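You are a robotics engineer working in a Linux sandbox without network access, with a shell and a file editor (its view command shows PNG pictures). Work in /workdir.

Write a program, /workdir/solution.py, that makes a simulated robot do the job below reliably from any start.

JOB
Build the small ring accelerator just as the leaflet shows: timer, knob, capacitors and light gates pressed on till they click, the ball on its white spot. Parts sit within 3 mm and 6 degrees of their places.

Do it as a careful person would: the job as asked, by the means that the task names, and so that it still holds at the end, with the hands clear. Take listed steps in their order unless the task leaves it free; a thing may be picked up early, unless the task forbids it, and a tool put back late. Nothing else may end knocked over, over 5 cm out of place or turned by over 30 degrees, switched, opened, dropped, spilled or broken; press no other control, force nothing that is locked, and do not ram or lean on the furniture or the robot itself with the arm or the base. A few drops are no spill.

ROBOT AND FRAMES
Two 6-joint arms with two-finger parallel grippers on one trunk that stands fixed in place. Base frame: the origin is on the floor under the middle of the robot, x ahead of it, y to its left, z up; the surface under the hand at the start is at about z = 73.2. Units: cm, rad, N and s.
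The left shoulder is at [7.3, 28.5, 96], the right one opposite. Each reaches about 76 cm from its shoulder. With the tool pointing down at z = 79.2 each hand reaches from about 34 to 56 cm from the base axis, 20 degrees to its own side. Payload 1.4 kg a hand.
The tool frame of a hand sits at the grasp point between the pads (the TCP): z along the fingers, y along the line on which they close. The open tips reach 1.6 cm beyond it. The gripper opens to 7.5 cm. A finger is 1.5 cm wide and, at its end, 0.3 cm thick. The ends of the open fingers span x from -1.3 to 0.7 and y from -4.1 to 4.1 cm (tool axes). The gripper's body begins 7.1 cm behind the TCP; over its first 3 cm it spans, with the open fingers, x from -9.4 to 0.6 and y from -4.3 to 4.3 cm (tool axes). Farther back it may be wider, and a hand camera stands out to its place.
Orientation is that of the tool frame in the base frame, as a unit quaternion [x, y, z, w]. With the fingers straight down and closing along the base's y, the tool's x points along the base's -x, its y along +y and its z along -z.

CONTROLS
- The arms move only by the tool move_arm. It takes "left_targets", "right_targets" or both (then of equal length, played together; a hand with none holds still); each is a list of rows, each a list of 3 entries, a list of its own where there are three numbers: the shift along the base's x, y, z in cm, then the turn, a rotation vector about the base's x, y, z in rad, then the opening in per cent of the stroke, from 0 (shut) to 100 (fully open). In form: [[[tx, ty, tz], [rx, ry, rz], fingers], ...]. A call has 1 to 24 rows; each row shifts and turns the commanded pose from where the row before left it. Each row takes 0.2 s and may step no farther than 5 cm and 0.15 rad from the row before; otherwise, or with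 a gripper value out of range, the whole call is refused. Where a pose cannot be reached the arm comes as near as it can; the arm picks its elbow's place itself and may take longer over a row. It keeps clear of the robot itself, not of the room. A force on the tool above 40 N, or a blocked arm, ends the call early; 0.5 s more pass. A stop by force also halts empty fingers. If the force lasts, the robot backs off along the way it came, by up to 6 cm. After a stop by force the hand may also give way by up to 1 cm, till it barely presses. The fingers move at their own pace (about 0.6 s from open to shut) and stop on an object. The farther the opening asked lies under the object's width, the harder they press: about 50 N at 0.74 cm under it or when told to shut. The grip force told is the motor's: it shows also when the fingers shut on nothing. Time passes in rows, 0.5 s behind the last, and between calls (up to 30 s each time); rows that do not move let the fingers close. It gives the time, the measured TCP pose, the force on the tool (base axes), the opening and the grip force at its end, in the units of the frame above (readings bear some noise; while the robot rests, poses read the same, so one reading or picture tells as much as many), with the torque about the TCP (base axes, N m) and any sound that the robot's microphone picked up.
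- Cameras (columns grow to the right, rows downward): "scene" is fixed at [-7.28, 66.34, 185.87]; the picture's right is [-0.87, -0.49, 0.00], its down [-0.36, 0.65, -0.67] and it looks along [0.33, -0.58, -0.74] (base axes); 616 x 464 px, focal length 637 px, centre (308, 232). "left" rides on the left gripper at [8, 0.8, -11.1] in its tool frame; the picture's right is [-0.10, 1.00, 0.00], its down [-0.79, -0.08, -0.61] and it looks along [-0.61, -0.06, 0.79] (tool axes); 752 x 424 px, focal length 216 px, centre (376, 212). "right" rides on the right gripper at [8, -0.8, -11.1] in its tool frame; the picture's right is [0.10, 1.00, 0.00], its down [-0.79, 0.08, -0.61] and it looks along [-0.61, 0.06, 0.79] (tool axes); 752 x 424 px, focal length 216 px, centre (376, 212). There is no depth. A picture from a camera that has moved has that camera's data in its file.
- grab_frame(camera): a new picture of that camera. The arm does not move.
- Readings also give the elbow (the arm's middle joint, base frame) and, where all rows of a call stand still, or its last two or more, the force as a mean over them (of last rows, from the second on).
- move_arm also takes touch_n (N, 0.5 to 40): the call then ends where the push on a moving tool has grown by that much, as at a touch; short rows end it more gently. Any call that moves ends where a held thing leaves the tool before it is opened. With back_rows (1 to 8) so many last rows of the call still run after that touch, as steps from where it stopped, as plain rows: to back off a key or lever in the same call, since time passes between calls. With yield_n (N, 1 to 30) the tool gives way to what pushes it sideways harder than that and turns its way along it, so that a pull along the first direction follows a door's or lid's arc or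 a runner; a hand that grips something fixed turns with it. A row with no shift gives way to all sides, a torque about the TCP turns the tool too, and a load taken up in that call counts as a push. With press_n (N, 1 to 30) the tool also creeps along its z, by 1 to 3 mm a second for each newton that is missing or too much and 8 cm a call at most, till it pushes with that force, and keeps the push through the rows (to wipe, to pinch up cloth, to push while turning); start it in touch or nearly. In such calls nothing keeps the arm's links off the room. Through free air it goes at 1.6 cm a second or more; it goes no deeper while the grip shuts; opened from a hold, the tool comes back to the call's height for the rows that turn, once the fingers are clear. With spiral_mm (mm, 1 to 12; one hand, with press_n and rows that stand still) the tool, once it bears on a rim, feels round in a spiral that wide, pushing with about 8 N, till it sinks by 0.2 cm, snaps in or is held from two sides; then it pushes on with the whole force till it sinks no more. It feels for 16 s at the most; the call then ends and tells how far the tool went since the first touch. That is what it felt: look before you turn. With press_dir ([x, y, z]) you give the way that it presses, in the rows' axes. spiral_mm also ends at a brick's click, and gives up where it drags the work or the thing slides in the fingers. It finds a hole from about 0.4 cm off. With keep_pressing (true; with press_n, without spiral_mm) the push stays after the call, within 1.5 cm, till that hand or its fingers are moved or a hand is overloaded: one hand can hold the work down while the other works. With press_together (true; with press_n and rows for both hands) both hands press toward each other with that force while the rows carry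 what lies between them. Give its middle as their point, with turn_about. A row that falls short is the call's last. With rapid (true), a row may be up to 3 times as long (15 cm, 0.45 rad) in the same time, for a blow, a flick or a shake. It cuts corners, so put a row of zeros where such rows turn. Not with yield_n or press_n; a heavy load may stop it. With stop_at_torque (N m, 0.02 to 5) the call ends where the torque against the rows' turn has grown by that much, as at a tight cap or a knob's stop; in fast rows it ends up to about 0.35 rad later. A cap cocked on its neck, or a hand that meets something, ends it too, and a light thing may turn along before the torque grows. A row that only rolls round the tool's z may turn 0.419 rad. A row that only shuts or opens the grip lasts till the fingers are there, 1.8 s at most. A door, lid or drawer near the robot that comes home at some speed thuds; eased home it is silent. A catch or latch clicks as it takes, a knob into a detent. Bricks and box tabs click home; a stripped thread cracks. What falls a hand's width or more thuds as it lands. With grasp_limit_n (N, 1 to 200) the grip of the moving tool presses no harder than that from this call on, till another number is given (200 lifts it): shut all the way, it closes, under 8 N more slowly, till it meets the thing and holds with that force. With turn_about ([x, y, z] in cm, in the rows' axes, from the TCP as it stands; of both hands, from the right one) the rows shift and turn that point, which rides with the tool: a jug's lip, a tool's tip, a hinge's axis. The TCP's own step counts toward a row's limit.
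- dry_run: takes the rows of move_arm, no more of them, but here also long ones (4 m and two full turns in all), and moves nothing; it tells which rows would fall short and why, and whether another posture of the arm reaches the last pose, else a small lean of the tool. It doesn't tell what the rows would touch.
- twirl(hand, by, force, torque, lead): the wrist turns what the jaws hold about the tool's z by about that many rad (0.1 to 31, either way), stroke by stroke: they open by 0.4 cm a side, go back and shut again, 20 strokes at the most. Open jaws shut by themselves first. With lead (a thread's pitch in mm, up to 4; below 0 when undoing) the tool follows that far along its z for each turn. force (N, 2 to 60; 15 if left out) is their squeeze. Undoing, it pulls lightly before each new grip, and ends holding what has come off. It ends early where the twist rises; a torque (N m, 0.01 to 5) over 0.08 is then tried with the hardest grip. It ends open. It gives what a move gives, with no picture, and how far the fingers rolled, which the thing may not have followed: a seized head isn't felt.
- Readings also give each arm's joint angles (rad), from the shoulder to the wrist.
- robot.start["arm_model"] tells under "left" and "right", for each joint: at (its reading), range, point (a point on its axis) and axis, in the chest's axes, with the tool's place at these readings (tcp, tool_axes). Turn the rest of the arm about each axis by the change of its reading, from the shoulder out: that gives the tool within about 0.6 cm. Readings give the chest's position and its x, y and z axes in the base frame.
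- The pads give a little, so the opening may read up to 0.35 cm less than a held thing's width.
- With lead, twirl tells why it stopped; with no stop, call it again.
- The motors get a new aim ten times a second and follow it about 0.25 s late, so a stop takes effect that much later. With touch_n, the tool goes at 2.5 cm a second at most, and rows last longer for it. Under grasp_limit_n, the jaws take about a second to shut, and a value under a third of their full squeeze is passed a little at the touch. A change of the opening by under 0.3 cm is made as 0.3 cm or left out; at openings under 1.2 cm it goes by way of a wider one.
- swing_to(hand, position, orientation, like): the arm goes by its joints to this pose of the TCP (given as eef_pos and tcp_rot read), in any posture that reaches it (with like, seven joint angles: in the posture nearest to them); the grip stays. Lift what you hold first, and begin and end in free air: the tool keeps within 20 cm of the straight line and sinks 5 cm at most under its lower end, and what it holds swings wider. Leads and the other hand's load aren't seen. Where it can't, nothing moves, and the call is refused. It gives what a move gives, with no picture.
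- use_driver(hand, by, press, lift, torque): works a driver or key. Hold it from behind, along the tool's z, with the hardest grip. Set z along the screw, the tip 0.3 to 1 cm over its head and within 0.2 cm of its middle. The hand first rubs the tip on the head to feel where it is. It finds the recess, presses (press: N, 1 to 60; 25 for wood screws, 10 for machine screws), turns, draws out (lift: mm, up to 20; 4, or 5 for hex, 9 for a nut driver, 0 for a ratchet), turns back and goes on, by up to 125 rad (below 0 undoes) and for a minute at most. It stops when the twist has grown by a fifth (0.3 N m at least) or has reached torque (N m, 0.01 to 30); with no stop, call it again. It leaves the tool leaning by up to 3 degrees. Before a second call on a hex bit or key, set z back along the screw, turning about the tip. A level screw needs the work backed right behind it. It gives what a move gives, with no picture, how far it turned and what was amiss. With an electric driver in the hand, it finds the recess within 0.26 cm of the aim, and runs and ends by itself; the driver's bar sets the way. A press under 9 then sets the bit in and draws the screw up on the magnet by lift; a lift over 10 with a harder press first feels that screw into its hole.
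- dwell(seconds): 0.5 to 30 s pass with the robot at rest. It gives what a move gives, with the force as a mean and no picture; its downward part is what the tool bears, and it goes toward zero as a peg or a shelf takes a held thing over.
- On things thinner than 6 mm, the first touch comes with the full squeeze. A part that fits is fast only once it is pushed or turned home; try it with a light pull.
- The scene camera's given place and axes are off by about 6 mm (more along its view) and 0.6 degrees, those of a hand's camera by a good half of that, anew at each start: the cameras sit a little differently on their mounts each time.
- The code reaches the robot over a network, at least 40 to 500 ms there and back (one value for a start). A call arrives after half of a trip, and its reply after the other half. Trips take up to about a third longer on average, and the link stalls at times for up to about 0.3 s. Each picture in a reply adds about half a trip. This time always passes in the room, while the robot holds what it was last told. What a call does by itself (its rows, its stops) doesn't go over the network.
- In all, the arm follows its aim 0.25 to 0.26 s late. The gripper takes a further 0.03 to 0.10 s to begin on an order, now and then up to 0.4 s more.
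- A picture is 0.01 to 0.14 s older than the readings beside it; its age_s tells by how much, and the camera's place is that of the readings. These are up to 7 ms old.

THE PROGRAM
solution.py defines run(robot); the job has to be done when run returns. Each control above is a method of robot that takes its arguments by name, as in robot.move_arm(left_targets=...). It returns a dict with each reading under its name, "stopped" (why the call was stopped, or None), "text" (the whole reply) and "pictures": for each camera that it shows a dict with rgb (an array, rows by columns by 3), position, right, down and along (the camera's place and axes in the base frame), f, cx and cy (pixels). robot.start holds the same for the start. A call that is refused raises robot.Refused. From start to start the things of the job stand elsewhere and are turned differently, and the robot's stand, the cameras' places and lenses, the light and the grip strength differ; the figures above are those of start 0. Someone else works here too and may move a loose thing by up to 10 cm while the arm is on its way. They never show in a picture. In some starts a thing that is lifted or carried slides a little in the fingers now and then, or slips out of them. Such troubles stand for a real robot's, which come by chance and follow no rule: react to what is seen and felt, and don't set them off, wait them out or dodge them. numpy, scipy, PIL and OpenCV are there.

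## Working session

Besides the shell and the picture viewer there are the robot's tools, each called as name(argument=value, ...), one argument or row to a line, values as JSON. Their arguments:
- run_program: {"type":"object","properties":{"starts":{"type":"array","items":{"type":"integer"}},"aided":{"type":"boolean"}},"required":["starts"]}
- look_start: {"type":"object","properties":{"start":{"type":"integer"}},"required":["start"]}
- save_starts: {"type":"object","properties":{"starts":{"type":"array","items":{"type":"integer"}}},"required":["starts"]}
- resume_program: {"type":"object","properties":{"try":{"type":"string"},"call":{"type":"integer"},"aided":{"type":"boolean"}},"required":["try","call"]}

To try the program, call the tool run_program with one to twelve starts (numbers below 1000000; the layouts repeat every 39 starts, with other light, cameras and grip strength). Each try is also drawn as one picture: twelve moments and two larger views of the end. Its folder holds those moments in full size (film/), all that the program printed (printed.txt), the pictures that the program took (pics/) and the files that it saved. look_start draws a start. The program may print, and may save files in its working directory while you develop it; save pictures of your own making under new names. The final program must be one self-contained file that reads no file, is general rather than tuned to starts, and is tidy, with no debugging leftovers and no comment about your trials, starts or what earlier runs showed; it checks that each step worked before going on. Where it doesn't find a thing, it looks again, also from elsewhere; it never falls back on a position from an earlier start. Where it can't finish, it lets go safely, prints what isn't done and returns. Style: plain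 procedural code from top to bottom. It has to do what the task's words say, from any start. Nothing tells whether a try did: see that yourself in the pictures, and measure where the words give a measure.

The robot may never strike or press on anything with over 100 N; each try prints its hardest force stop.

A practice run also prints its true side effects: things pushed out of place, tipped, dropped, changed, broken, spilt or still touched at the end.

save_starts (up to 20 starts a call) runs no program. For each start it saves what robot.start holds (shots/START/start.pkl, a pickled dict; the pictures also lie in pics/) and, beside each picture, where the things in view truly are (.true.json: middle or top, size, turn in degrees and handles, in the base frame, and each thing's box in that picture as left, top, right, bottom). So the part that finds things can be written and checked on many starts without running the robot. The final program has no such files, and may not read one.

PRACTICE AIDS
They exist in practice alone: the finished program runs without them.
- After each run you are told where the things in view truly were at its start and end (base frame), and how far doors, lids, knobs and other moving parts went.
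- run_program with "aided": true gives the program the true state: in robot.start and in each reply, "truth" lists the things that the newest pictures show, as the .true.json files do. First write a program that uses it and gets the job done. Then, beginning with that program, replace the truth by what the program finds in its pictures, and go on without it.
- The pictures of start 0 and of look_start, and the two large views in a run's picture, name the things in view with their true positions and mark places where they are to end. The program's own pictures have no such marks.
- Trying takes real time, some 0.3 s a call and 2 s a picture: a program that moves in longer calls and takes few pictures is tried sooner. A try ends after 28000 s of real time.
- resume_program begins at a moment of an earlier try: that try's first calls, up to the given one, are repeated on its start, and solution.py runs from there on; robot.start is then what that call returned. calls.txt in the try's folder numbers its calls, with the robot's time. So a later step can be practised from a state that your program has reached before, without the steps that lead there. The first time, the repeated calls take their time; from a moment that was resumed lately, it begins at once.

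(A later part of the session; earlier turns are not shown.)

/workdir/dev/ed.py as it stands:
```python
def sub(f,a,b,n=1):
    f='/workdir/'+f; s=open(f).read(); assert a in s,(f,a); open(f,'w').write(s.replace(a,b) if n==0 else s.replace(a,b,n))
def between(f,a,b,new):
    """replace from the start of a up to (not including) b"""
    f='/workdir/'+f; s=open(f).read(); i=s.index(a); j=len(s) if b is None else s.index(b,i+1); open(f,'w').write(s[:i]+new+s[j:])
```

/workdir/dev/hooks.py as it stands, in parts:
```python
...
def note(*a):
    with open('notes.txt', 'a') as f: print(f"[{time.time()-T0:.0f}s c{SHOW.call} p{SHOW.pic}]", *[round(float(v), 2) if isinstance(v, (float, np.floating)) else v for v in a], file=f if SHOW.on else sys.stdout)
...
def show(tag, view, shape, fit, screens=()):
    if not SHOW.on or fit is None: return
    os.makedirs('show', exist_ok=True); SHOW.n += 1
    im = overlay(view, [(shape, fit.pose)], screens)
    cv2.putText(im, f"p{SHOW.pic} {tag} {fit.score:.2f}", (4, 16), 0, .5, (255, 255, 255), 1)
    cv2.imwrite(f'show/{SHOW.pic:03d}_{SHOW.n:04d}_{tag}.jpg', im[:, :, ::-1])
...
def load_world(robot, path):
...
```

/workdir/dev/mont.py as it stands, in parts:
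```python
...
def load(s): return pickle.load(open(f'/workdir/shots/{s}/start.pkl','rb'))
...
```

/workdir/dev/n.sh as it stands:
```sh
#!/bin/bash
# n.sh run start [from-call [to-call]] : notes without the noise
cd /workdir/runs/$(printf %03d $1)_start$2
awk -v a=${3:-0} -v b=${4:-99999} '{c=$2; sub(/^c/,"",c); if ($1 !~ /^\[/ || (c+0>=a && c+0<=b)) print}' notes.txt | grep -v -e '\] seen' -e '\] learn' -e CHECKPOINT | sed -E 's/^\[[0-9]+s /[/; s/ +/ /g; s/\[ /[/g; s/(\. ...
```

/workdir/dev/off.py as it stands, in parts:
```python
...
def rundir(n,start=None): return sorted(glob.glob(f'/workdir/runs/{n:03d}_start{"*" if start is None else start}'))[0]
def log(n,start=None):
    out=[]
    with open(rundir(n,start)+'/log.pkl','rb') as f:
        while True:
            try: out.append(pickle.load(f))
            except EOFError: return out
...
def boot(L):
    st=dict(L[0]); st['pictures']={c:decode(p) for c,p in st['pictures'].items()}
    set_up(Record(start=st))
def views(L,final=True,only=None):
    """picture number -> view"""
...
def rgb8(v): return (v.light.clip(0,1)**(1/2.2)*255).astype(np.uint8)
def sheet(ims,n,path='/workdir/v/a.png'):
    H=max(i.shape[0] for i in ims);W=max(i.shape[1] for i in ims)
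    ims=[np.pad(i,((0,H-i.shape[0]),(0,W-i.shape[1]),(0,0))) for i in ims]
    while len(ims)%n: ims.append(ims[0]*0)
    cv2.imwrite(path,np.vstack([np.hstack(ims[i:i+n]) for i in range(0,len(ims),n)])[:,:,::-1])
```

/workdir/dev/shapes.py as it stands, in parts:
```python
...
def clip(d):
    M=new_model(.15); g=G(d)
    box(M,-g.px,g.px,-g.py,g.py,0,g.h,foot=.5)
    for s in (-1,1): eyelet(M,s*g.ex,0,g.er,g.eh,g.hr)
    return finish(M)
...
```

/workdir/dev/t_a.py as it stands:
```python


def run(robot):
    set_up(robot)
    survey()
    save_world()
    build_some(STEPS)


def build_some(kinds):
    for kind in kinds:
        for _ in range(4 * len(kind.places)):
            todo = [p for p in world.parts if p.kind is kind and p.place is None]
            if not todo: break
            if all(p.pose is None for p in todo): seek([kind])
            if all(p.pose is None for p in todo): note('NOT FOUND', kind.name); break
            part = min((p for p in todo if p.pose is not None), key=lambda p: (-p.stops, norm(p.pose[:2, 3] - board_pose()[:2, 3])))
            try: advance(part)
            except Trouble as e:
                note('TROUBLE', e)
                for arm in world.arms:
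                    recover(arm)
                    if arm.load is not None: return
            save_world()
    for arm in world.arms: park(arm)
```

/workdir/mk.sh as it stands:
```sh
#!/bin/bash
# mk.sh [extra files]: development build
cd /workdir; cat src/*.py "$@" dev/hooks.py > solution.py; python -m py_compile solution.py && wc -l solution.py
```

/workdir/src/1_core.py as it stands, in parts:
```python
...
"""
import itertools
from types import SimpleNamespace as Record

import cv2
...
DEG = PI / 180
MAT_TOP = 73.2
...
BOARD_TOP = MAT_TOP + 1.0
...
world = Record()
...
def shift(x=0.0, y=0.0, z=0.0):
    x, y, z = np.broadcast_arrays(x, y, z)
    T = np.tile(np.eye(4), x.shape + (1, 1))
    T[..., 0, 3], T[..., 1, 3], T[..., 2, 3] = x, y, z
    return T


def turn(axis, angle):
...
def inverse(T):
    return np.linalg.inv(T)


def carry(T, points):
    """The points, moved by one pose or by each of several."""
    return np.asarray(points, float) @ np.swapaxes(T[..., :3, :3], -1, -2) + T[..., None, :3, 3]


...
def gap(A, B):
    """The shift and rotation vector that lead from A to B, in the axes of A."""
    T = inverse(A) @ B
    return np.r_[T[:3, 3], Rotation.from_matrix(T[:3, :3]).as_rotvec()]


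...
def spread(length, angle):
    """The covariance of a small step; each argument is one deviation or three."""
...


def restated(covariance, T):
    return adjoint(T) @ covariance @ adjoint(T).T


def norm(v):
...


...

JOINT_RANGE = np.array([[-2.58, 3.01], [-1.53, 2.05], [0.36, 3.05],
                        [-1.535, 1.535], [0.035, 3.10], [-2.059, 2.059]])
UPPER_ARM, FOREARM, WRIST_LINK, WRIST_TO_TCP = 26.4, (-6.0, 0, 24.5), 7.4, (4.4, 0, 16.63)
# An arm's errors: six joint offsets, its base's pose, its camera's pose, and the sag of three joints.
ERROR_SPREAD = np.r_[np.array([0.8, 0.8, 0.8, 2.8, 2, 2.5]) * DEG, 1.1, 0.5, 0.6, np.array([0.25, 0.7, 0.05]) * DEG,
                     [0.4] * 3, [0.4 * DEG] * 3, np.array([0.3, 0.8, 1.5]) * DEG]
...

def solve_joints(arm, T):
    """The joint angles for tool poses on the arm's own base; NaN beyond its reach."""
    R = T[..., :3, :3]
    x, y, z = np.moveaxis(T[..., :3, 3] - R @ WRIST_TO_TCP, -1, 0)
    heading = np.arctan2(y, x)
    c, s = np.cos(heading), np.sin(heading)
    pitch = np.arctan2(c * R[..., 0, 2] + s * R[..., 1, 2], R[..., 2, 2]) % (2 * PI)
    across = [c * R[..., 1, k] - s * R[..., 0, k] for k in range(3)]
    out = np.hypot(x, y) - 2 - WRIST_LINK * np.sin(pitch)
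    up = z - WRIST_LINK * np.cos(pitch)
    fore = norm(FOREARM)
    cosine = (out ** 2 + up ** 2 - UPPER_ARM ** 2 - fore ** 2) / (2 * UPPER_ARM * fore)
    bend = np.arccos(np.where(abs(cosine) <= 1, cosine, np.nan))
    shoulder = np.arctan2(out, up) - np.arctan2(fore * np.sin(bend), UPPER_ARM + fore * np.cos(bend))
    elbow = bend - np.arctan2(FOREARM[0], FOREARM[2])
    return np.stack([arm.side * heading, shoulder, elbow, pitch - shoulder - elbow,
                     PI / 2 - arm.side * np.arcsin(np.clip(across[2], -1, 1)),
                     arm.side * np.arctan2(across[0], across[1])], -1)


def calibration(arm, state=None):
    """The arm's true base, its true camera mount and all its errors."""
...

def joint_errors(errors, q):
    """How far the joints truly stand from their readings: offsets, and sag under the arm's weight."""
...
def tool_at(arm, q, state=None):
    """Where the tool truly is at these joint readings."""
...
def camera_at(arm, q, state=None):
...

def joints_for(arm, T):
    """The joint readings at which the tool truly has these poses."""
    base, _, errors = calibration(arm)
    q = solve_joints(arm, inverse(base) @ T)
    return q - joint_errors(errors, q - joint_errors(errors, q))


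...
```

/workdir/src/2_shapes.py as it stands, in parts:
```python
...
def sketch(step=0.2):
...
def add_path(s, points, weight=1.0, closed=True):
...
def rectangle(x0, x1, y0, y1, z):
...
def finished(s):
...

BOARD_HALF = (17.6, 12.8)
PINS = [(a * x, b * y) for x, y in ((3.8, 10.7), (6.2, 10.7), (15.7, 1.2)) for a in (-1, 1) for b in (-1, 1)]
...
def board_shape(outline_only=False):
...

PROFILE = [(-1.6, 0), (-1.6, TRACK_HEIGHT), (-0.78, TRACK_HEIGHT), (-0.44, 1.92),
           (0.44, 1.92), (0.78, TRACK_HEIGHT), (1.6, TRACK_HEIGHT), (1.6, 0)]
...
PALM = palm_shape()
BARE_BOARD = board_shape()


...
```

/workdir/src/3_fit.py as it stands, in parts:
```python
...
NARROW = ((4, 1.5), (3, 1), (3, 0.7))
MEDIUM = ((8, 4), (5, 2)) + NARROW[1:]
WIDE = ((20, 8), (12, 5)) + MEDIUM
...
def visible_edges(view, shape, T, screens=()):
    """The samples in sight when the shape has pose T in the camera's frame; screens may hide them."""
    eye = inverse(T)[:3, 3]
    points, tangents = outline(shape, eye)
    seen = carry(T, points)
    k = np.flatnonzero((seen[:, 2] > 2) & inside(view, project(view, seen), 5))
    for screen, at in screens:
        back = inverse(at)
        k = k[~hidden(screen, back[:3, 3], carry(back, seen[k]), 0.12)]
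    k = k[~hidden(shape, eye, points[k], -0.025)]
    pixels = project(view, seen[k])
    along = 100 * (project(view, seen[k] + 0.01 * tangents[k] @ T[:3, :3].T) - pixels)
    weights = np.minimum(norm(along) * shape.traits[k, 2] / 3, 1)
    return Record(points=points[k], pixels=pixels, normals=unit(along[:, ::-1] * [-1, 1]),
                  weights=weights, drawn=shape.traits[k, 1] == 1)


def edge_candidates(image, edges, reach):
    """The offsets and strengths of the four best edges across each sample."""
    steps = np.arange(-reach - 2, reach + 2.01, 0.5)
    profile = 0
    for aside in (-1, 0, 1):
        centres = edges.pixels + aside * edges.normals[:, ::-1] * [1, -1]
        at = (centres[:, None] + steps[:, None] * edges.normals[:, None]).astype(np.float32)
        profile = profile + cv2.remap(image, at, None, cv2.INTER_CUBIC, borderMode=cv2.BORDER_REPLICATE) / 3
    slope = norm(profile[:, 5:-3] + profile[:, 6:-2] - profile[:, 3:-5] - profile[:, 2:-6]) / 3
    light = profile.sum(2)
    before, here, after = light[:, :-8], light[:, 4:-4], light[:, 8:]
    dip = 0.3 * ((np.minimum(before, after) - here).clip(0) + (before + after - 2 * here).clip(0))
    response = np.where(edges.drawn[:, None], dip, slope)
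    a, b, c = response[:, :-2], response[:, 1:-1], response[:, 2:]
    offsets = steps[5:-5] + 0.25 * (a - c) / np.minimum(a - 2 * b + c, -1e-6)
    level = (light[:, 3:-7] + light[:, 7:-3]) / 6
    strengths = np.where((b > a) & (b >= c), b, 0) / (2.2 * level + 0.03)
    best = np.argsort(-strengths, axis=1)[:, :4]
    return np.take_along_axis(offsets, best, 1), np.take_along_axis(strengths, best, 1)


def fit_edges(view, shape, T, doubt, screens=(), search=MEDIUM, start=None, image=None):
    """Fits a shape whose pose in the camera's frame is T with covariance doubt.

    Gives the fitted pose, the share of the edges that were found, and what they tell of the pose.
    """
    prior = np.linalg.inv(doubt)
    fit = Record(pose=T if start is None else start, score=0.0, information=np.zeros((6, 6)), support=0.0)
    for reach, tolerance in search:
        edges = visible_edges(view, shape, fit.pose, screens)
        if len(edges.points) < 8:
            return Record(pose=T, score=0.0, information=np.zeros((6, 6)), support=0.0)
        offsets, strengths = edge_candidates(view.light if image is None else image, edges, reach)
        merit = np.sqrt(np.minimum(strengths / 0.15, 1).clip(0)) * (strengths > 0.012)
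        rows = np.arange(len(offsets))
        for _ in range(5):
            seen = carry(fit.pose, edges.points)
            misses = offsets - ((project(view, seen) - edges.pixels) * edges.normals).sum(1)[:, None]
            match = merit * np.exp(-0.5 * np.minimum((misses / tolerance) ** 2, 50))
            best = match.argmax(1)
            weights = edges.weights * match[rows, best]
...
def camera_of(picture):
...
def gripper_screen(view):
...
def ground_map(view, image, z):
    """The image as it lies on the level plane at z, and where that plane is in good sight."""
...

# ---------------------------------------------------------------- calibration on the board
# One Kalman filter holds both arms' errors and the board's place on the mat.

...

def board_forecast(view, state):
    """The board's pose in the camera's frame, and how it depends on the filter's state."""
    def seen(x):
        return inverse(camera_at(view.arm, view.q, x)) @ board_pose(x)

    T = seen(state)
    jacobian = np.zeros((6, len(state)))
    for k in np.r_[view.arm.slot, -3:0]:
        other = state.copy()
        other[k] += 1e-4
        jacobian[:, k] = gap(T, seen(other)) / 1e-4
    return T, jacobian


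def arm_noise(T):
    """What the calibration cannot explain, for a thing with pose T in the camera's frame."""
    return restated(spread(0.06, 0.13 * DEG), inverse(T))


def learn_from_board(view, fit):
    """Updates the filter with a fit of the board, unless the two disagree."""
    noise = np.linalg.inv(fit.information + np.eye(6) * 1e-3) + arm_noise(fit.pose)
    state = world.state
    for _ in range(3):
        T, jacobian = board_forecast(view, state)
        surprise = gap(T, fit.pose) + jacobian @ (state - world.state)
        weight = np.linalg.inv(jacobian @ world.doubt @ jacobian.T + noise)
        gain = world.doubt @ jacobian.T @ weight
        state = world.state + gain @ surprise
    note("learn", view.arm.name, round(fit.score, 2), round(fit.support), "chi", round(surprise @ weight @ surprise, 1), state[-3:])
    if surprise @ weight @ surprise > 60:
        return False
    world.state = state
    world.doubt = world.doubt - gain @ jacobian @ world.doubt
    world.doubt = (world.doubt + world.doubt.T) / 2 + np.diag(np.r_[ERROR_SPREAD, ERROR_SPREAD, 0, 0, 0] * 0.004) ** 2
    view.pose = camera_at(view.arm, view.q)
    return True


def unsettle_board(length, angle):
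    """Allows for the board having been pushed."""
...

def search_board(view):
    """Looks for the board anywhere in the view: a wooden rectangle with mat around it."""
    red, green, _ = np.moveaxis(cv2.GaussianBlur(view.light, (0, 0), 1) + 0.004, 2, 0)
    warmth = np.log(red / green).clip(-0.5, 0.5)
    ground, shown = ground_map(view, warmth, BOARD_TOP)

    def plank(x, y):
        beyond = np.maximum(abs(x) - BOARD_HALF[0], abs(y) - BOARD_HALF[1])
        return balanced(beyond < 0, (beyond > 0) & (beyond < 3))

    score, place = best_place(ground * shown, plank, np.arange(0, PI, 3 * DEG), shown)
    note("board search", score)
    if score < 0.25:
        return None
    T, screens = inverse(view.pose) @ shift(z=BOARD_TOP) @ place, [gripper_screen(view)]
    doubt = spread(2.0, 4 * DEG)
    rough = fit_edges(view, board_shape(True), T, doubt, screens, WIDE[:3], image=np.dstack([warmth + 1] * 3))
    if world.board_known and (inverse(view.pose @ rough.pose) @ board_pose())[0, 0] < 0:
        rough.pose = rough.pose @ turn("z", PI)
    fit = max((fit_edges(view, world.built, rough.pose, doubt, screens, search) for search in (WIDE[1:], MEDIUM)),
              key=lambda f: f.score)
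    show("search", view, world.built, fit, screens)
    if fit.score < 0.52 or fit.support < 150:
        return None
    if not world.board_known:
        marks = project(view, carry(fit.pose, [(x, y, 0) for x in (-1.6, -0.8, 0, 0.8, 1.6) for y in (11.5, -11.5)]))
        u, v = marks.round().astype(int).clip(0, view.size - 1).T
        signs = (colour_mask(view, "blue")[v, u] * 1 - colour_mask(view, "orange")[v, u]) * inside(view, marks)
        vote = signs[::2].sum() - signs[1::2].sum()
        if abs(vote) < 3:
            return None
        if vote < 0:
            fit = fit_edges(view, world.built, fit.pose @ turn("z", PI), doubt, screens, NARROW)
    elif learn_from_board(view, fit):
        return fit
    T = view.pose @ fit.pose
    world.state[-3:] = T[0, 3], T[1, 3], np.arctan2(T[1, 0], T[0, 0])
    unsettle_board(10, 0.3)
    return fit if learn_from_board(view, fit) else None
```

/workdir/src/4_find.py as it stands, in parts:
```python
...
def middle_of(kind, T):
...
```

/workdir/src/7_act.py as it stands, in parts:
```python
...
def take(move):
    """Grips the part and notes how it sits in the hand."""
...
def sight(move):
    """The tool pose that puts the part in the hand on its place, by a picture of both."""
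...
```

```bash
cd /workdir
dev/n.sh 10 16 983 1012 | grep -v -e lower -e rise -e settle | cut -c1-150; cd dev; cat > t3.py <<'E'
from off import *
L=log(10,16); boot(L); load_world(None, rundir(10,16)+'/cp/0983.pkl')
g=[p for p in world.parts if p.kind is GATE]; print([(middle_of(GATE,p.pose) if p.pose is not None else None, p.match) for p in g])
V=views(L,only=[158,159,160,161,162]); ims=[]
for n,v in V.items():
    print(n,[ (t['centre'],t['yaw'],t['tilt']) for t in v.truth if 'gate' in t['name']])
    ims.append(cv2.resize(rgb8(v)[::-1,::-1][130:330,270:490],None,fx=2,fy=2,interpolation=cv2.INTER_CUBIC))
sheet(ims,3)
E
python t3.py
```

```text
[c983 p157] check 0.9 [0.1 0.1 1.5 -2.3 -0.4 -0.2]
[c983 p157] MOVE light gate right [62.9 -15.4 73.7] 3.4 1.0 to [30.5 -11.3 73.2] False 5.5 [0.6 0.1 -0.7]
[c986 p158] recheck light gate False 0.9 1.1 [1.4 -1.8 -1.9 0.4 0.4 0.2]
[c986 p158] recheck light gate True 0.7 0.9 [4.3 -4.2 0.2 -1.0 -2.6 -2.0]
[c991 p159] at grasp 0.5 0.7 [-0.0 0.5 0.5 0.3 0.0 -0. ]
[c992 p159] shut 3.2 53.1 [-0.9 1.0 -0.0 0.1 -0.0 0.1 ] [-0.2 0.9 -0. -0.0 -0.0 0.0]
[c994 p160] in hand 0.6 46.5 52.3 [-1.8 0.2 -0.8 -0.0 -4.4 0.2] [1.9 0.2 -3.1 -0.6 4.0 -0.4]
[c1003 p160] set down [0.9 -1.2 -9.8 -0.9 -0.5 0.1]
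[c1007 p160] MOVE light gate left [30.4 -11.1 74.9] 3.4 1.0 to [41.1 -1.9 76.7] True 1.1 [0. -0. -1.]
[c1010 p161] recheck knob False 0.5 0.7 [-1.6 5.2 -0.0 0.3 0.2 -1.2]
[c1010 p161] recheck light gate True 0.6 0.7 [-5.2 6.1 0.5 -0.0 -0.1 0. ]
[(array([ 61.17, -26.06,  74.02]), np.float64(0.7525184154510498)), (array([ 62.96, -15.48,  73.76]), np.float64(0.713759183883667))]
158 [([64.1, -15.4, 73.9], -167.0, 90), ([62.3, -25.6, 73.9], 136.0, 90)]
159 [([64.1, -15.4, 73.9], -167.0, 90), ([62.3, -25.6, 73.9], 136.0, 90)]
160 [([31.5, -11.0, 77.8], -90.0, 177), ([62.3, -25.6, 73.9], 136.0, 90)]
161 [([31.3, -10.6, 74.6], -74.0, 180), ([62.3, -25.6, 73.9], 136.0, 90)]
162 [([31.3, -10.6, 74.6], -74.0, 180), ([62.3, -25.6, 73.9], 136.0, 90)]
```

View /workdir/v/a.png

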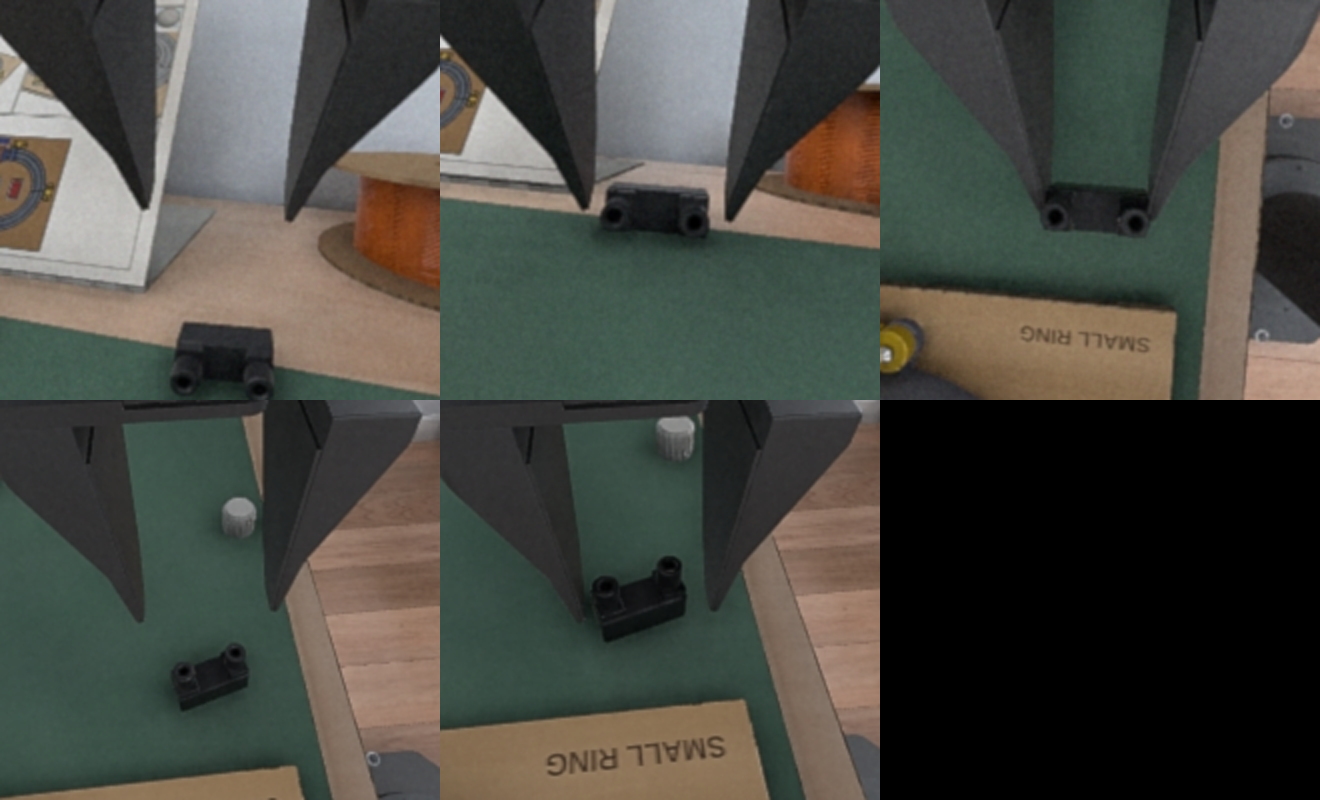

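```bash
cd /workdir && dev/n.sh 10 16 303 345 | cut -c1-150 | grep -v 'recheck.*False' | head -40; cd dev; cat > t3.py <<'E'
from off import *
L=log(10,16); boot(L); load_world(None, rundir(10,16)+'/cp/0303.pkl')
V=views(L,only=[68,69,70,71,72,82,83,84,85],final=False); ims=[]
for n,v in V.items():
    T=tool_at(v.arm,v.q,v.state)
    print(n,T[:3,3],[ (t['centre'],t['yaw'],t['tilt']) for t in v.truth if 'curve' in t['name'] and norm(np.array(t['centre'])-T[:3,3])<9])
    if n in (69,70,71,83,84,85): ims.append(cv2.resize(rgb8(v)[::-1,::-1][100:424,220:540],None,fx=1.3,fy=1.3,interpolation=cv2.INTER_CUBIC))
sheet(ims,3)
E
python t3.py
```

```text
[c303 p67] check 0.7 [-0.3 0.1 0.3 0.2 0.0 -0.0]
[c303 p67] MOVE track curve left [29.4 31.2 74.1] 3.2 1.0 to [33.8 11.7 74.2 ] True 0.7 [0. -0.0 -1. ]
[c306 p68] recheck track curve True 0.8 1.0 [1.2 -2.1 0.8 0.2 0.1 -1.2]
[c306 p68] settle [0.8 -4.2 0. 0.0 0.2 -1.6]
[c307 p68] lower [2.4 1.5 -48.7 0.1 -0.2 -0.1] lag [0. 0. 0.] [-1.5 0.8 0.2]
[c308 p68] lower [-2.9 -0.2 -20.8 0.0 0.1 0.1] lag [-2.9 -0.2 -1.3] [-0.5 0.3 0.4]
[c309 p68] lower [0.2 0.0 -7.8 0.0 0.0 0.1] lag [-2.7 -0.2 -0.9] [-1. -1.1 0.6]
[c311 p69] at grasp 0.6 0.8 [0.1 0.3 0.3 -0.1 -0.0 -0.0]
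[c312 p69] shut 3.2 53.1 [0.1 0.0 -0.3 -0.0 0.1 -0.0] [-0.7 -0.1 -0.4 -0.0 0.2 0.1]
[c315 p70] in hand 0.4 141.9 194.6 [-0.8 -1.2 -0.6 1.4 -0.7 1.6] [-1.3 -0.5 -0.0 -0.6 -0.3 2.5 ]
[c315 p70] settle [3.4 -0.4 -3.4 1.0 -0.3 2.3]
[c316 p70] lower [0.9 0.4 -38.1 0.0 -0.2 0.0] lag [0. 0. 0.] [-1. 1.3 0.9]
[c317 p70] lower [-0.2 0.1 -33.6 -0.0 -0.2 0.0] lag [-0.2 0.1 -0.4 ] [-0.6 -0.1 0. ]
[c319 p71] in hand 0.5 191.6 198.3 [-0.1 0.0 0.1 -0.0 -0.1 0.0] [-1.5 -0.5 0.7 1.1 -0.9 -0.4]
[c319 p71] settle [-1.3 1.3 -2.5 0.1 0.0 0.1]
[c320 p71] settle [0.2 -0.7 0.7 0.0 0.1 0.1 ]
[c321 p71] settle [0.8 -0.3 0.7 -0.0 0.1 0.1 ]
[c322 p71] lower [-0.0 -0.2 -29.7 -0.0 -0.0 -0.2] lag [0. 0. 0.] [-1.1 0.9 -1.5]
[c323 p71] lower [-0.7 0.3 -28.1 -0.0 0.0 -0.2] lag [-0.7 0.3 -0.9] [0.2 -0.3 -0.4]
[c324 p71] lower [-1.1 0.6 -26.2 0.1 0.0 0.1 ] lag [-1.9 1. -1.5] [-0.3 0.2 0.2]
[c325 p71] lower [-1.7 0.5 -25.6 0.1 0.3 0.1 ] lag [-3.6 1.4 -3.5] [0.3 -0.4 1.9]
[c326 p71] lower [-2.3 0.2 -25.3 -0.1 0.5 0.1 ] lag [-6. 1.6 -5.9] [-1.3 0.6 2.4]
[c327 p71] lower [-2.0 0.5 -25.0 -0.0 0.7 0.1 ] lag [-8.0 2.2 -8.2] [-0.9 0.1 3.6]
[c328 p71] held at [-1.7 1.1 -24.1 -0.0 0.6 0.1 ] False
[c330 p72] in hand 0.5 202.3 204.0 [-0.2 -0.1 0.3 0.3 -0.3 0.0] [-1.2 -0.4 0.7 1. -0.5 -0.4]
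[c330 p72] stuck [-3.1 1.6 -25.9 -0.5 0.9 0.1]
[c331 p72] rise [1.3 -2.5 0.0 -0.1 -0.6 -0.2] lag [1.3 -2.5 5.2] [0.1 -1.6 -1.5]
[c332 p72] rise [0.4 0.5 -9.9 0.0 -0.2 0.1] lag [1.7 -1.9 5.6] [-0.3 1.2 -2.2]
[c332 p72] lower [-2.6 2.2 -35.8 -0.4 0.7 0.3] lag [0. 0. 0.] [-0.3 1.2 -2.2]
[c333 p72] lower [-0.9 1.3 -33.9 0.2 0.2 0.0] lag [-0.9 1.3 -2.8] [0.3 0.3 -0.8]
[c334 p72] lower [-0.7 1.1 -33.2 0.2 0.2 0.0] lag [-1.6 2.5 -5. ] [-0.6 -0.4 0.5]
[c336 p73] in hand 0.5 191.2 196.8 [-0.0 -0.0 0.1 0.1 -0.2 0.0] [-1.7 -0.4 0.9 0.7 -0.8 -0.6]
[c336 p73] settle [0.9 0.6 -1.4 0.2 0.4 0.3]
[c337 p73] settle [1.6 -0.4 0.9 -0.3 -0.2 -0.1]
[c338 p73] settle [-0.5 0.6 -0.5 -0.2 -0.1 -0.1]
[c339 p73] settle [-0.6 -0.5 1.3 0.1 -0.0 -0.2]
[c340 p73] settle [-0.2 -0.5 1.0 0.1 -0.0 0. ]
[c341 p73] settle [-1.5 -0.2 -1.7 -0.1 -0.0 0.1]
[c342 p73] settle [0.9 0.6 0.0 -0.1 -0.0 0.3]
[c343 p73] settle [0.8 0.2 0.2 -0.0 0.0 -0.0]
68 [30.28 31.41 80.21] [([30.5, 30.7, 74.5], 6.0, 0)]
69 [30.36 31.07 75.13] [([30.5, 30.7, 74.5], 6.0, 0)]
70 [33.71 12.22 80.26] [([35.6, 12.0, 79.7], 128.0, 1)]
71 [34.25 12.01 79.38] [([36.2, 11.8, 78.7], 130.0, 0)]
72 [34.36 12.15 78.69] [([36.3, 11.9, 78.1], 130.0, 2)]
82 [ 35.13 -15.41  80.83] [([35.3, -15.1, 74.5], -35.0, 0)]
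83 [ 35.06 -15.44  75.57] [([35.3, -15.1, 74.5], -35.0, 0)]
84 [33.72  0.27 80.63] [([35.5, 1.1, 79.6], -141.0, 0)]
85 [33.67  0.75 79.75] [([35.3, 1.6, 78.6], -139.0, 2)]
```

View /workdir/v/a.png

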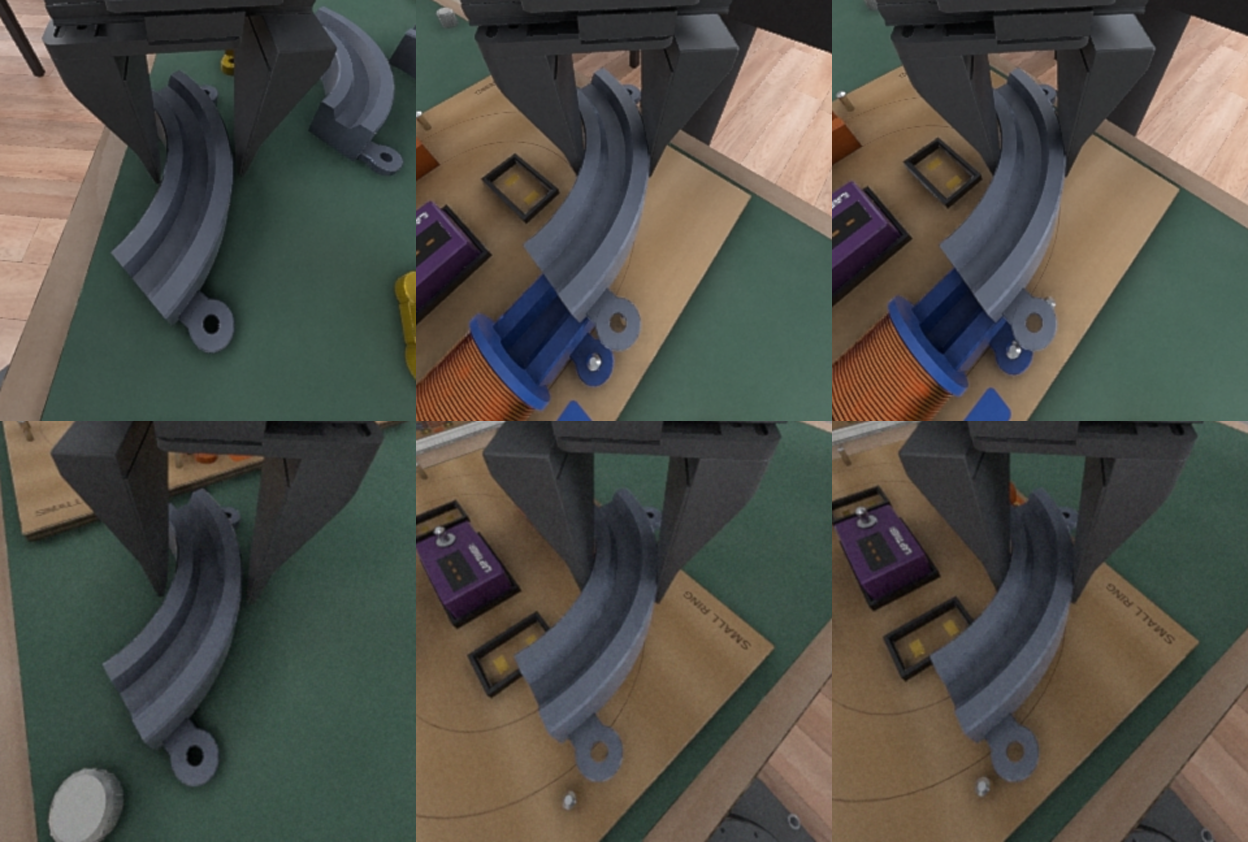

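```bash
cd /workdir && python - <<'E'
import json,glob,numpy as np,pickle
for s in range(20):
    d=pickle.load(open(f'/workdir/shots/{s}/start.pkl','rb'))
    t=json.load(open(f'/workdir/shots/{s}/pics/000_scene.true.json')); t=t if isinstance(t,list) else t['things']
    b=t[0]; out=[]
    for k in t[1:]:
        c=np.array(k['centre']); r=min(np.hypot(c[0]-6,c[1]-y) for y in (30,-30))
        if r>63: out.append(f"{k['name'].split()[-1]} {c[:2]} r{r:.1f} z{c[2]} y{k['yaw']:.0f} hd{np.degrees(np.arctan2(c[1]-30*np.sign(c[1]),c[0]-6)):.0f}")
    print(s,b['centre'][:2],b['yaw'],'; '.join(out))
E
cat dev/tp.py
```

```text
0 [40.1, -34.0] -93.0 ball [ 45.6 -81.1] r64.6 z73.9 y-157 hd-52
1 [33.7, -19.2] -94.0 clip [68.2  4.2] r67.3 z74.7 y-174 hd-23
2 [41.9, -13.5] 179.0 ball [ 62.  -59.2] r63.2 z73.7 y102 hd-28
3 [39.0, -23.2] -94.0 
4 [41.2, -23.7] -92.0 
5 [46.2, -19.5] -90.0 curve [68.  15.7] r63.6 z74.4 y-3 hd-13; gate [ 65.3 -57.5] r65.4 z73.9 y-9 hd-25; gate [ 68.6 -64.3] r71.4 z73.7 y-32 hd-29
6 [34.8, -7.5] -94.0 
7 [40.9, -23.8] -94.0 gate [ 61.9 -59.4] r63.2 z73.8 y-30 hd-28
8 [33.0, -9.7] -86.0 
9 [46.1, -15.4] 0.0 ball [ 57.7 -67. ] r63.6 z73.9 y-137 hd-36
10 [35.8, -23.7] -92.0 
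11 [38.3, -29.8] -90.0 
12 [36.5, -31.1] 4.0 
13 [36.2, -19.5] -90.0 
14 [38.0, -26.5] -90.0 clip [63.7 -1.2] r64.5 z74.7 y-106 hd27; ball [ 47.6 -80.1] r65.1 z73.7 y-104 hd-50
15 [46.7, -19.3] -90.0 gate [ 67.8 -66.2] r71.6 z73.7 y73 hd-30
16 [45.6, 6.4] 0.0 clip [67.9 55.2] r66.8 z74.7 y44 hd22
17 [37.7, -15.6] -91.0 
18 [36.0, -25.0] -4.0 
19 [33.4, -29.7] -91.0 gate [ 58.4 -78.1] r71.1 z73.7 y131 hd-43
# offline: plan all moves on survey data
from off import *
import time
S.note=lambda *a:None
def prep(s):
    L=log(8,s); boot(L); V=list(views(L).values()); V=V[-8:]+V[:-8]; world.board_known=True
    fn=f'/tmp/prep{s}.pkl'
    world.parts=[Record(kind=k,pose=None,place=None,blame=0,stops=0) for k in STEPS+[DISC] for _ in k.places or [0]]
    if os.path.exists(fn):
        world.mat,world.leaflet,world.spools,poses=pickle.load(open(fn,'rb')); world.fixed=fixed_relief()
        for p,T in zip(world.parts,poses): p.pose=T
        return
    world.mat=find_mat(V); world.leaflet,world.spools=find_fixtures(V); world.fixed=fixed_relief()
    for k in [BLUE_COIL,ORANGE_COIL,TIMER,CAPACITOR,CURVE,CLIP,DISC,GATE,KNOB,BALL]: collect(V,k)
    for p in world.parts:
        if p.kind is CAPACITOR and p.pose is not None:
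            for v in V: note_print(v,p)
    pickle.dump((world.mat,world.leaflet,world.spools,[p.pose for p in world.parts]),open(fn,'wb'))
def pitch(T): return round(np.degrees(np.arctan2(-T[2,0],-T[2,2])))
if __name__=='__main__':
  for s in map(int,sys.argv[1:]):
    prep(s); t=time.time(); print('==',s)
    for kind in STEPS:
        out=[]
        for p in sorted([p for p in world.parts if p.kind is kind and p.pose is not None],key=lambda p:norm(p.pose[:2,3]-[25,-30])):
            o=f'({p.pose[0,3]:.0f},{p.pose[1,3]:.0f})'
            for n in range(4):
                m=plan_move(p,free_places(kind))
                if m is None: o+=' FAIL'; break
                o+=f' {m.arm.name[0]}{m.width:.1f}{"*" if m.play>2 else ""}[{pitch(p.pose@m.grasp)}>{pitch(m.end@m.twin@m.grasp)}]{m.cost:.1f}'
                if m.place is not None:
                    p.place=m.place;p.pose=None; world.built=joined([(world.built,shift()),(kind.shape,m.place)]); break
                p.pose=m.end; p.stops+=1
            out.append(o)
        print('  ',kind.name[-5:],' | '.join(out))
    print('   t',round(time.time()-t))
```

```bash
cd /workdir && cp -r src /tmp/src_old && cat > dev/e1.py <<'E'
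from ed import *
f='src/1_core.py'
sub(f,'''JOINT_RANGE = np.array([[-2.58, 3.01], [-1.53, 2.05], [0.36, 3.05],
                        [-1.535, 1.535], [0.035, 3.10], [-2.059, 2.059]])
''','''JOINT_RANGE = np.array([[-2.57, 3.0], [-1.52, 2.04], [0.05, 3.04], [-1.525, 1.525], [0.045, 3.09], [-2.05, 2.05]])
# With its elbow any straighter than this, the arm shakes.
LEAST_ELBOW = 0.5
''')
sub(f,'''def solve_joints(arm, T):
    """The joint angles for tool poses on the arm's own base; NaN beyond its reach."""''','''def solve_joints(arm, T, least_bend=0.0):
    """The joint angles for tool poses on the arm's own base; beyond its reach, the arm points toward them."""''')
sub(f,"np.arccos(np.where(abs(cosine) <= 1, cosine, np.nan))","np.arccos(np.clip(cosine, -1, np.cos(least_bend)))")
between(f,'def joints_for',None,'''def joints_for(arm, T, least_bend=0.0):
    """The joint readings at which the tool truly has these poses."""
    base, _, errors = calibration(arm)
    q = solve_joints(arm, inverse(base) @ T, least_bend)
    return q - joint_errors(errors, q - joint_errors(errors, q))


def nearest_joints(arm, T):
    """The joint readings for these poses, or for the nearest ones that the arm can take."""
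    return joints_for(arm, T, 0.24).clip(*JOINT_RANGE.T)


def slack(q):
    """How far the joints stay from their limits; below zero where they cannot be had."""
    return np.minimum(np.minimum(q - JOINT_RANGE[:, 0], JOINT_RANGE[:, 1] - q).min(-1), q[..., 2] - LEAST_ELBOW)


# The landmarks lie level; the filter's state holds their x, y and yaw behind the errors of both arms.
BOARD = Record(slot=np.arange(42, 45), top=BOARD_TOP)
MAT = Record(slot=np.arange(45, 48), top=MAT_TOP)


def landmark_pose(landmark, state=None):
    x, y, yaw = (world.state if state is None else state)[landmark.slot]
    return shift(x, y, landmark.top) @ turn("z", yaw)


def board_pose():
    return landmark_pose(BOARD)
''')
f='src/2_shapes.py'
sub(f,'BOARD_HALF = (17.6, 12.8)','BOARD_HALF, MAT_HALF = (17.6, 12.8), (19.41, 49.92)')
sub(f,'''PROFILE = [(-1.6, 0)''','''def mat_shape():
    s = sketch(1.0)
    x, y = MAT_HALF
    add_path(s, rectangle(-x, x, -y, y, 0))
    return finished(s)


PROFILE = [(-1.6, 0)''')
sub(f,'BARE_BOARD = board_shape()','BARE_BOARD = board_shape()\nMAT_EDGE = mat_shape()')
f='src/3_fit.py'
sub(f,'''def edge_candidates(image, edges, reach):
    """The offsets and strengths of the four best edges across each sample."""
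''','''def pixels_at(image, at):
    return cv2.remap(image, at.astype(np.float32), None, cv2.INTER_LINEAR, borderMode=cv2.BORDER_REPLICATE)


def peaks(response, steps, scale):
    """The offsets and the strengths of the four highest peaks in each row."""
    a, b, c = response[:, :-2], response[:, 1:-1], response[:, 2:]
    offsets = steps[1:-1] + 0.5 * (steps[1] - steps[0]) * (a - c) / np.minimum(a - 2 * b + c, -1e-6)
    strengths = np.where((b > a) & (b >= c), b, 0) / scale
    best = np.argsort(-strengths, axis=1)[:, :4]
    return np.take_along_axis(offsets, best, 1), np.take_along_axis(strengths, best, 1)


def edge_candidates(image, edges, reach):
    """The edges of an image that lie across each sample."""
''')
between(f,'    response = np.where(edges.drawn','def fit_edges','''    level = (light[:, 3:-7] + light[:, 7:-3]) / 6
    return peaks(np.where(edges.drawn[:, None], dip, slope), steps[4:-4], 2.2 * level + 0.03)


''')
sub(f,'search=MEDIUM, start=None, image=None):','search=MEDIUM, start=None, finder=None):')
sub(f,'''offsets, strengths = edge_candidates(view.light if image is None else image, edges, reach)''','''offsets, strengths = (finder or partial(edge_candidates, view.light))(edges, reach)''')
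sub(f,"    return Record(points=points[k], pixels=pixels,","    return Record(pose=T, points=points[k], pixels=pixels,")
sub('src/1_core.py','import itertools\n','import itertools\nfrom functools import partial\n')
sub(f,'''calibration on the board
# One Kalman filter holds both arms' errors and the board's place on the mat.''','''calibration
# One Kalman filter holds both arms' errors and the places of the board and the mat.''')
between(f,'def board_forecast','def arm_noise','''def forecast(view, landmark, state):
    """A landmark's pose in the camera's frame, and how it depends on the filter's state."""
    def seen(x):
        return inverse(camera_at(view.arm, view.q, x)) @ landmark_pose(landmark, x)

    T = seen(state)
    jacobian = np.zeros((6, len(state)))
    for k in np.r_[view.arm.slot, landmark.slot]:
        other = state.copy()
        other[k] += 1e-4
        jacobian[:, k] = gap(T, seen(other)) / 1e-4
    return T, jacobian


''')
between(f,'def learn_from_board','def search_board','''def learn(view, landmark, fit):
    """Updates the filter with a fit of a landmark, unless the two disagree."""
    noise = np.linalg.inv(fit.information + np.eye(6) * 1e-3) + arm_noise(fit.pose)
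    state = world.state
    for _ in range(3):
        T, jacobian = forecast(view, landmark, state)
        surprise = gap(T, fit.pose) + jacobian @ (state - world.state)
        weight = np.linalg.inv(jacobian @ world.doubt @ jacobian.T + noise)
        gain = world.doubt @ jacobian.T @ weight
        state = world.state + gain @ surprise
    note("learn", view.arm.name, "mat" if landmark is MAT else "board", round(fit.score, 2), round(fit.support), "chi", round(surprise @ weight @ surprise, 1), state[landmark.slot])
    if surprise @ weight @ surprise > 60:
        return False
    world.state = state
    world.doubt = world.doubt - gain @ jacobian @ world.doubt
    world.doubt = (world.doubt + world.doubt.T) / 2 + np.diag(np.r_[ERROR_SPREAD, ERROR_SPREAD, np.zeros(6)] * 0.004) ** 2
    view.pose = camera_at(view.arm, view.q)
    return True


def unsettle(landmark, length, angle):
    """Allows for a landmark lying elsewhere than the filter has it."""
    world.doubt[landmark.slot, landmark.slot] += np.square([length, length, angle])


def expected(view, landmark):
    T, jacobian = forecast(view, landmark, world.state)
    return T, jacobian @ world.doubt @ jacobian.T + arm_noise(T)


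def warmth_of(view):
    """Redness against greenness, which tells wood from mat whatever the shadows."""
    red, green, _ = np.moveaxis(cv2.GaussianBlur(view.light, (0, 0), 1) + 0.004, 2, 0)
    return np.log(red / green).clip(-0.5, 0.5)


def warm_edges(view):
    return partial(edge_candidates, np.dstack([warmth_of(view) + 1] * 3))


def track_mat(view, screens):
    """Calibrates on the edges of the mat, as far as they are in sight."""
    T, doubt = expected(view, MAT)
    rough = fit_edges(view, MAT_EDGE, T, 6 * doubt, screens, WIDE[1:3], finder=warm_edges(view))
    fit = fit_edges(view, MAT_EDGE, rough.pose, restated(spread(0.5, 2 * DEG), inverse(T)), screens, NARROW[1:])
    return fit.score > 0.75 and fit.support > 25 and learn(view, MAT, fit)


def track_board(view, screens=()):
    """Fits the board, with what is built on it, near its known place; None if it is not there."""
    T, doubt = expected(view, BOARD)
    screens = [gripper_screen(view), *screens]
    for widen, search in ((2, MEDIUM), (30, WIDE)):
        rough = fit_edges(view, world.built, T, widen * doubt, screens, search)
        fit = fit_edges(view, world.built, rough.pose, spread(0.5, 2 * DEG), screens, NARROW[1:])
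        show("board", view, world.built, fit, screens)
        if fit.score > 0.42 and fit.support > 40 and learn(view, BOARD, fit):
            return fit
    return None


''')
sub(f,'''    red, green, _ = np.moveaxis(cv2.GaussianBlur(view.light, (0, 0), 1) + 0.004, 2, 0)
    warmth = np.log(red / green).clip(-0.5, 0.5)
    ground, shown = ground_map(view, warmth, BOARD_TOP)
''','''    ground, shown = ground_map(view, warmth_of(view), BOARD_TOP)
''')
sub(f,"WIDE[:3], image=np.dstack([warmth + 1] * 3))","WIDE[:3], finder=warm_edges(view))")
sub(f,"elif learn_from_board(view, fit):","elif learn(view, BOARD, fit):")
sub(f,'''    world.state[-3:] = T[0, 3], T[1, 3], np.arctan2(T[1, 0], T[0, 0])
    unsettle_board(10, 0.3)
    return fit if learn_from_board(view, fit) else None''','''    world.state[BOARD.slot] = T[0, 3], T[1, 3], np.arctan2(T[1, 0], T[0, 0])
    unsettle(BOARD, 10, 0.3)
    return fit if learn(view, BOARD, fit) else None''')
E
cd dev && python e1.py
```

```text
(no output)
```

```bash
cd /workdir/dev && ../mk.sh dev/t_a.py >/dev/null && cat > t3.py <<'E'
from off import *
for s in range(20):
    d=pickle.load(open(f'/workdir/shots/{s}/start.pkl','rb')); p=d['pictures']['scene']; rgb=np.asarray(p['rgb']).astype(np.float32)+3
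    X,Y=np.meshgrid(np.arange(5,90,.25),np.arange(-105,80,.25)); P=carry(inverse(camera_of(p)),np.dstack([X,Y,0*X+73.2]))
    at=(P[...,:2]/P[...,2:]*p['f']+[p['cx']-.5,p['cy']-.5]).astype(np.float32)
    g=cv2.remap(np.log(rgb[...,1]/rgb[...,0]),at,None,1)>0.13
    g=cv2.morphologyEx(g.astype(np.uint8),cv2.MORPH_OPEN,np.ones((5,5)))
    r=cv2.minAreaRect(np.c_[X[g>0],Y[g>0]].astype(np.float32)); print(s,np.round(r[0],1),np.round(sorted(r[1]),1),round((r[2]+45)%90-45,1),end=' | ')
E
python t3.py
```

```text
0 [ 35.1 -35.5] [ 38.2 102. ] 0.0 | 1 [ 35.4 -18.4] [ 38.8 100.8] 0.0 | 2 [ 40.4 -17.9] [37.9 98.2] 0.2 | 3 [ 41.3 -23.5] [38.1 98.6] -0.2 | 4 [ 40.7 -25.6] [38.  98.7] 0.0 | 5 [ 47.  -18.2] [38.5 99.5] 0.0 | 6 [36.1 -5. ] [37.8 93.5] 0.0 | 7 [ 42.1 -25. ] [ 38.7 100. ] 0.0 | 8 [35.5  1.1] [38.  98.8] 0.0 | 9 [ 45.5 -20. ] [38.4 99.4] 0.8 | 10 [ 36.1 -25.5] [ 38.7 100. ] 0.0 | 11 [ 39.7 -28.6] [34.6 98.3] -0.3 | 12 [ 36.6 -34.4] [36.9 99.7] 0.2 | 13 [ 35.1 -18.8] [37.8 99. ] 0.0 | 14 [ 41.4 -29.3] [ 38.9 100.9] 0.7 | 15 [ 48.9 -20.4] [ 38.7 100.2] 0.0 | 16 [45.3 10. ] [38.7 99.9] 0.5 | 17 [ 36.2 -12.3] [ 39.  101.3] -0.4 | 18 [ 37.  -27.1] [38.  98.2] 0.0 | 19 [ 37.1 -31.1] [38.8 99.8] 0.0 | 
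```

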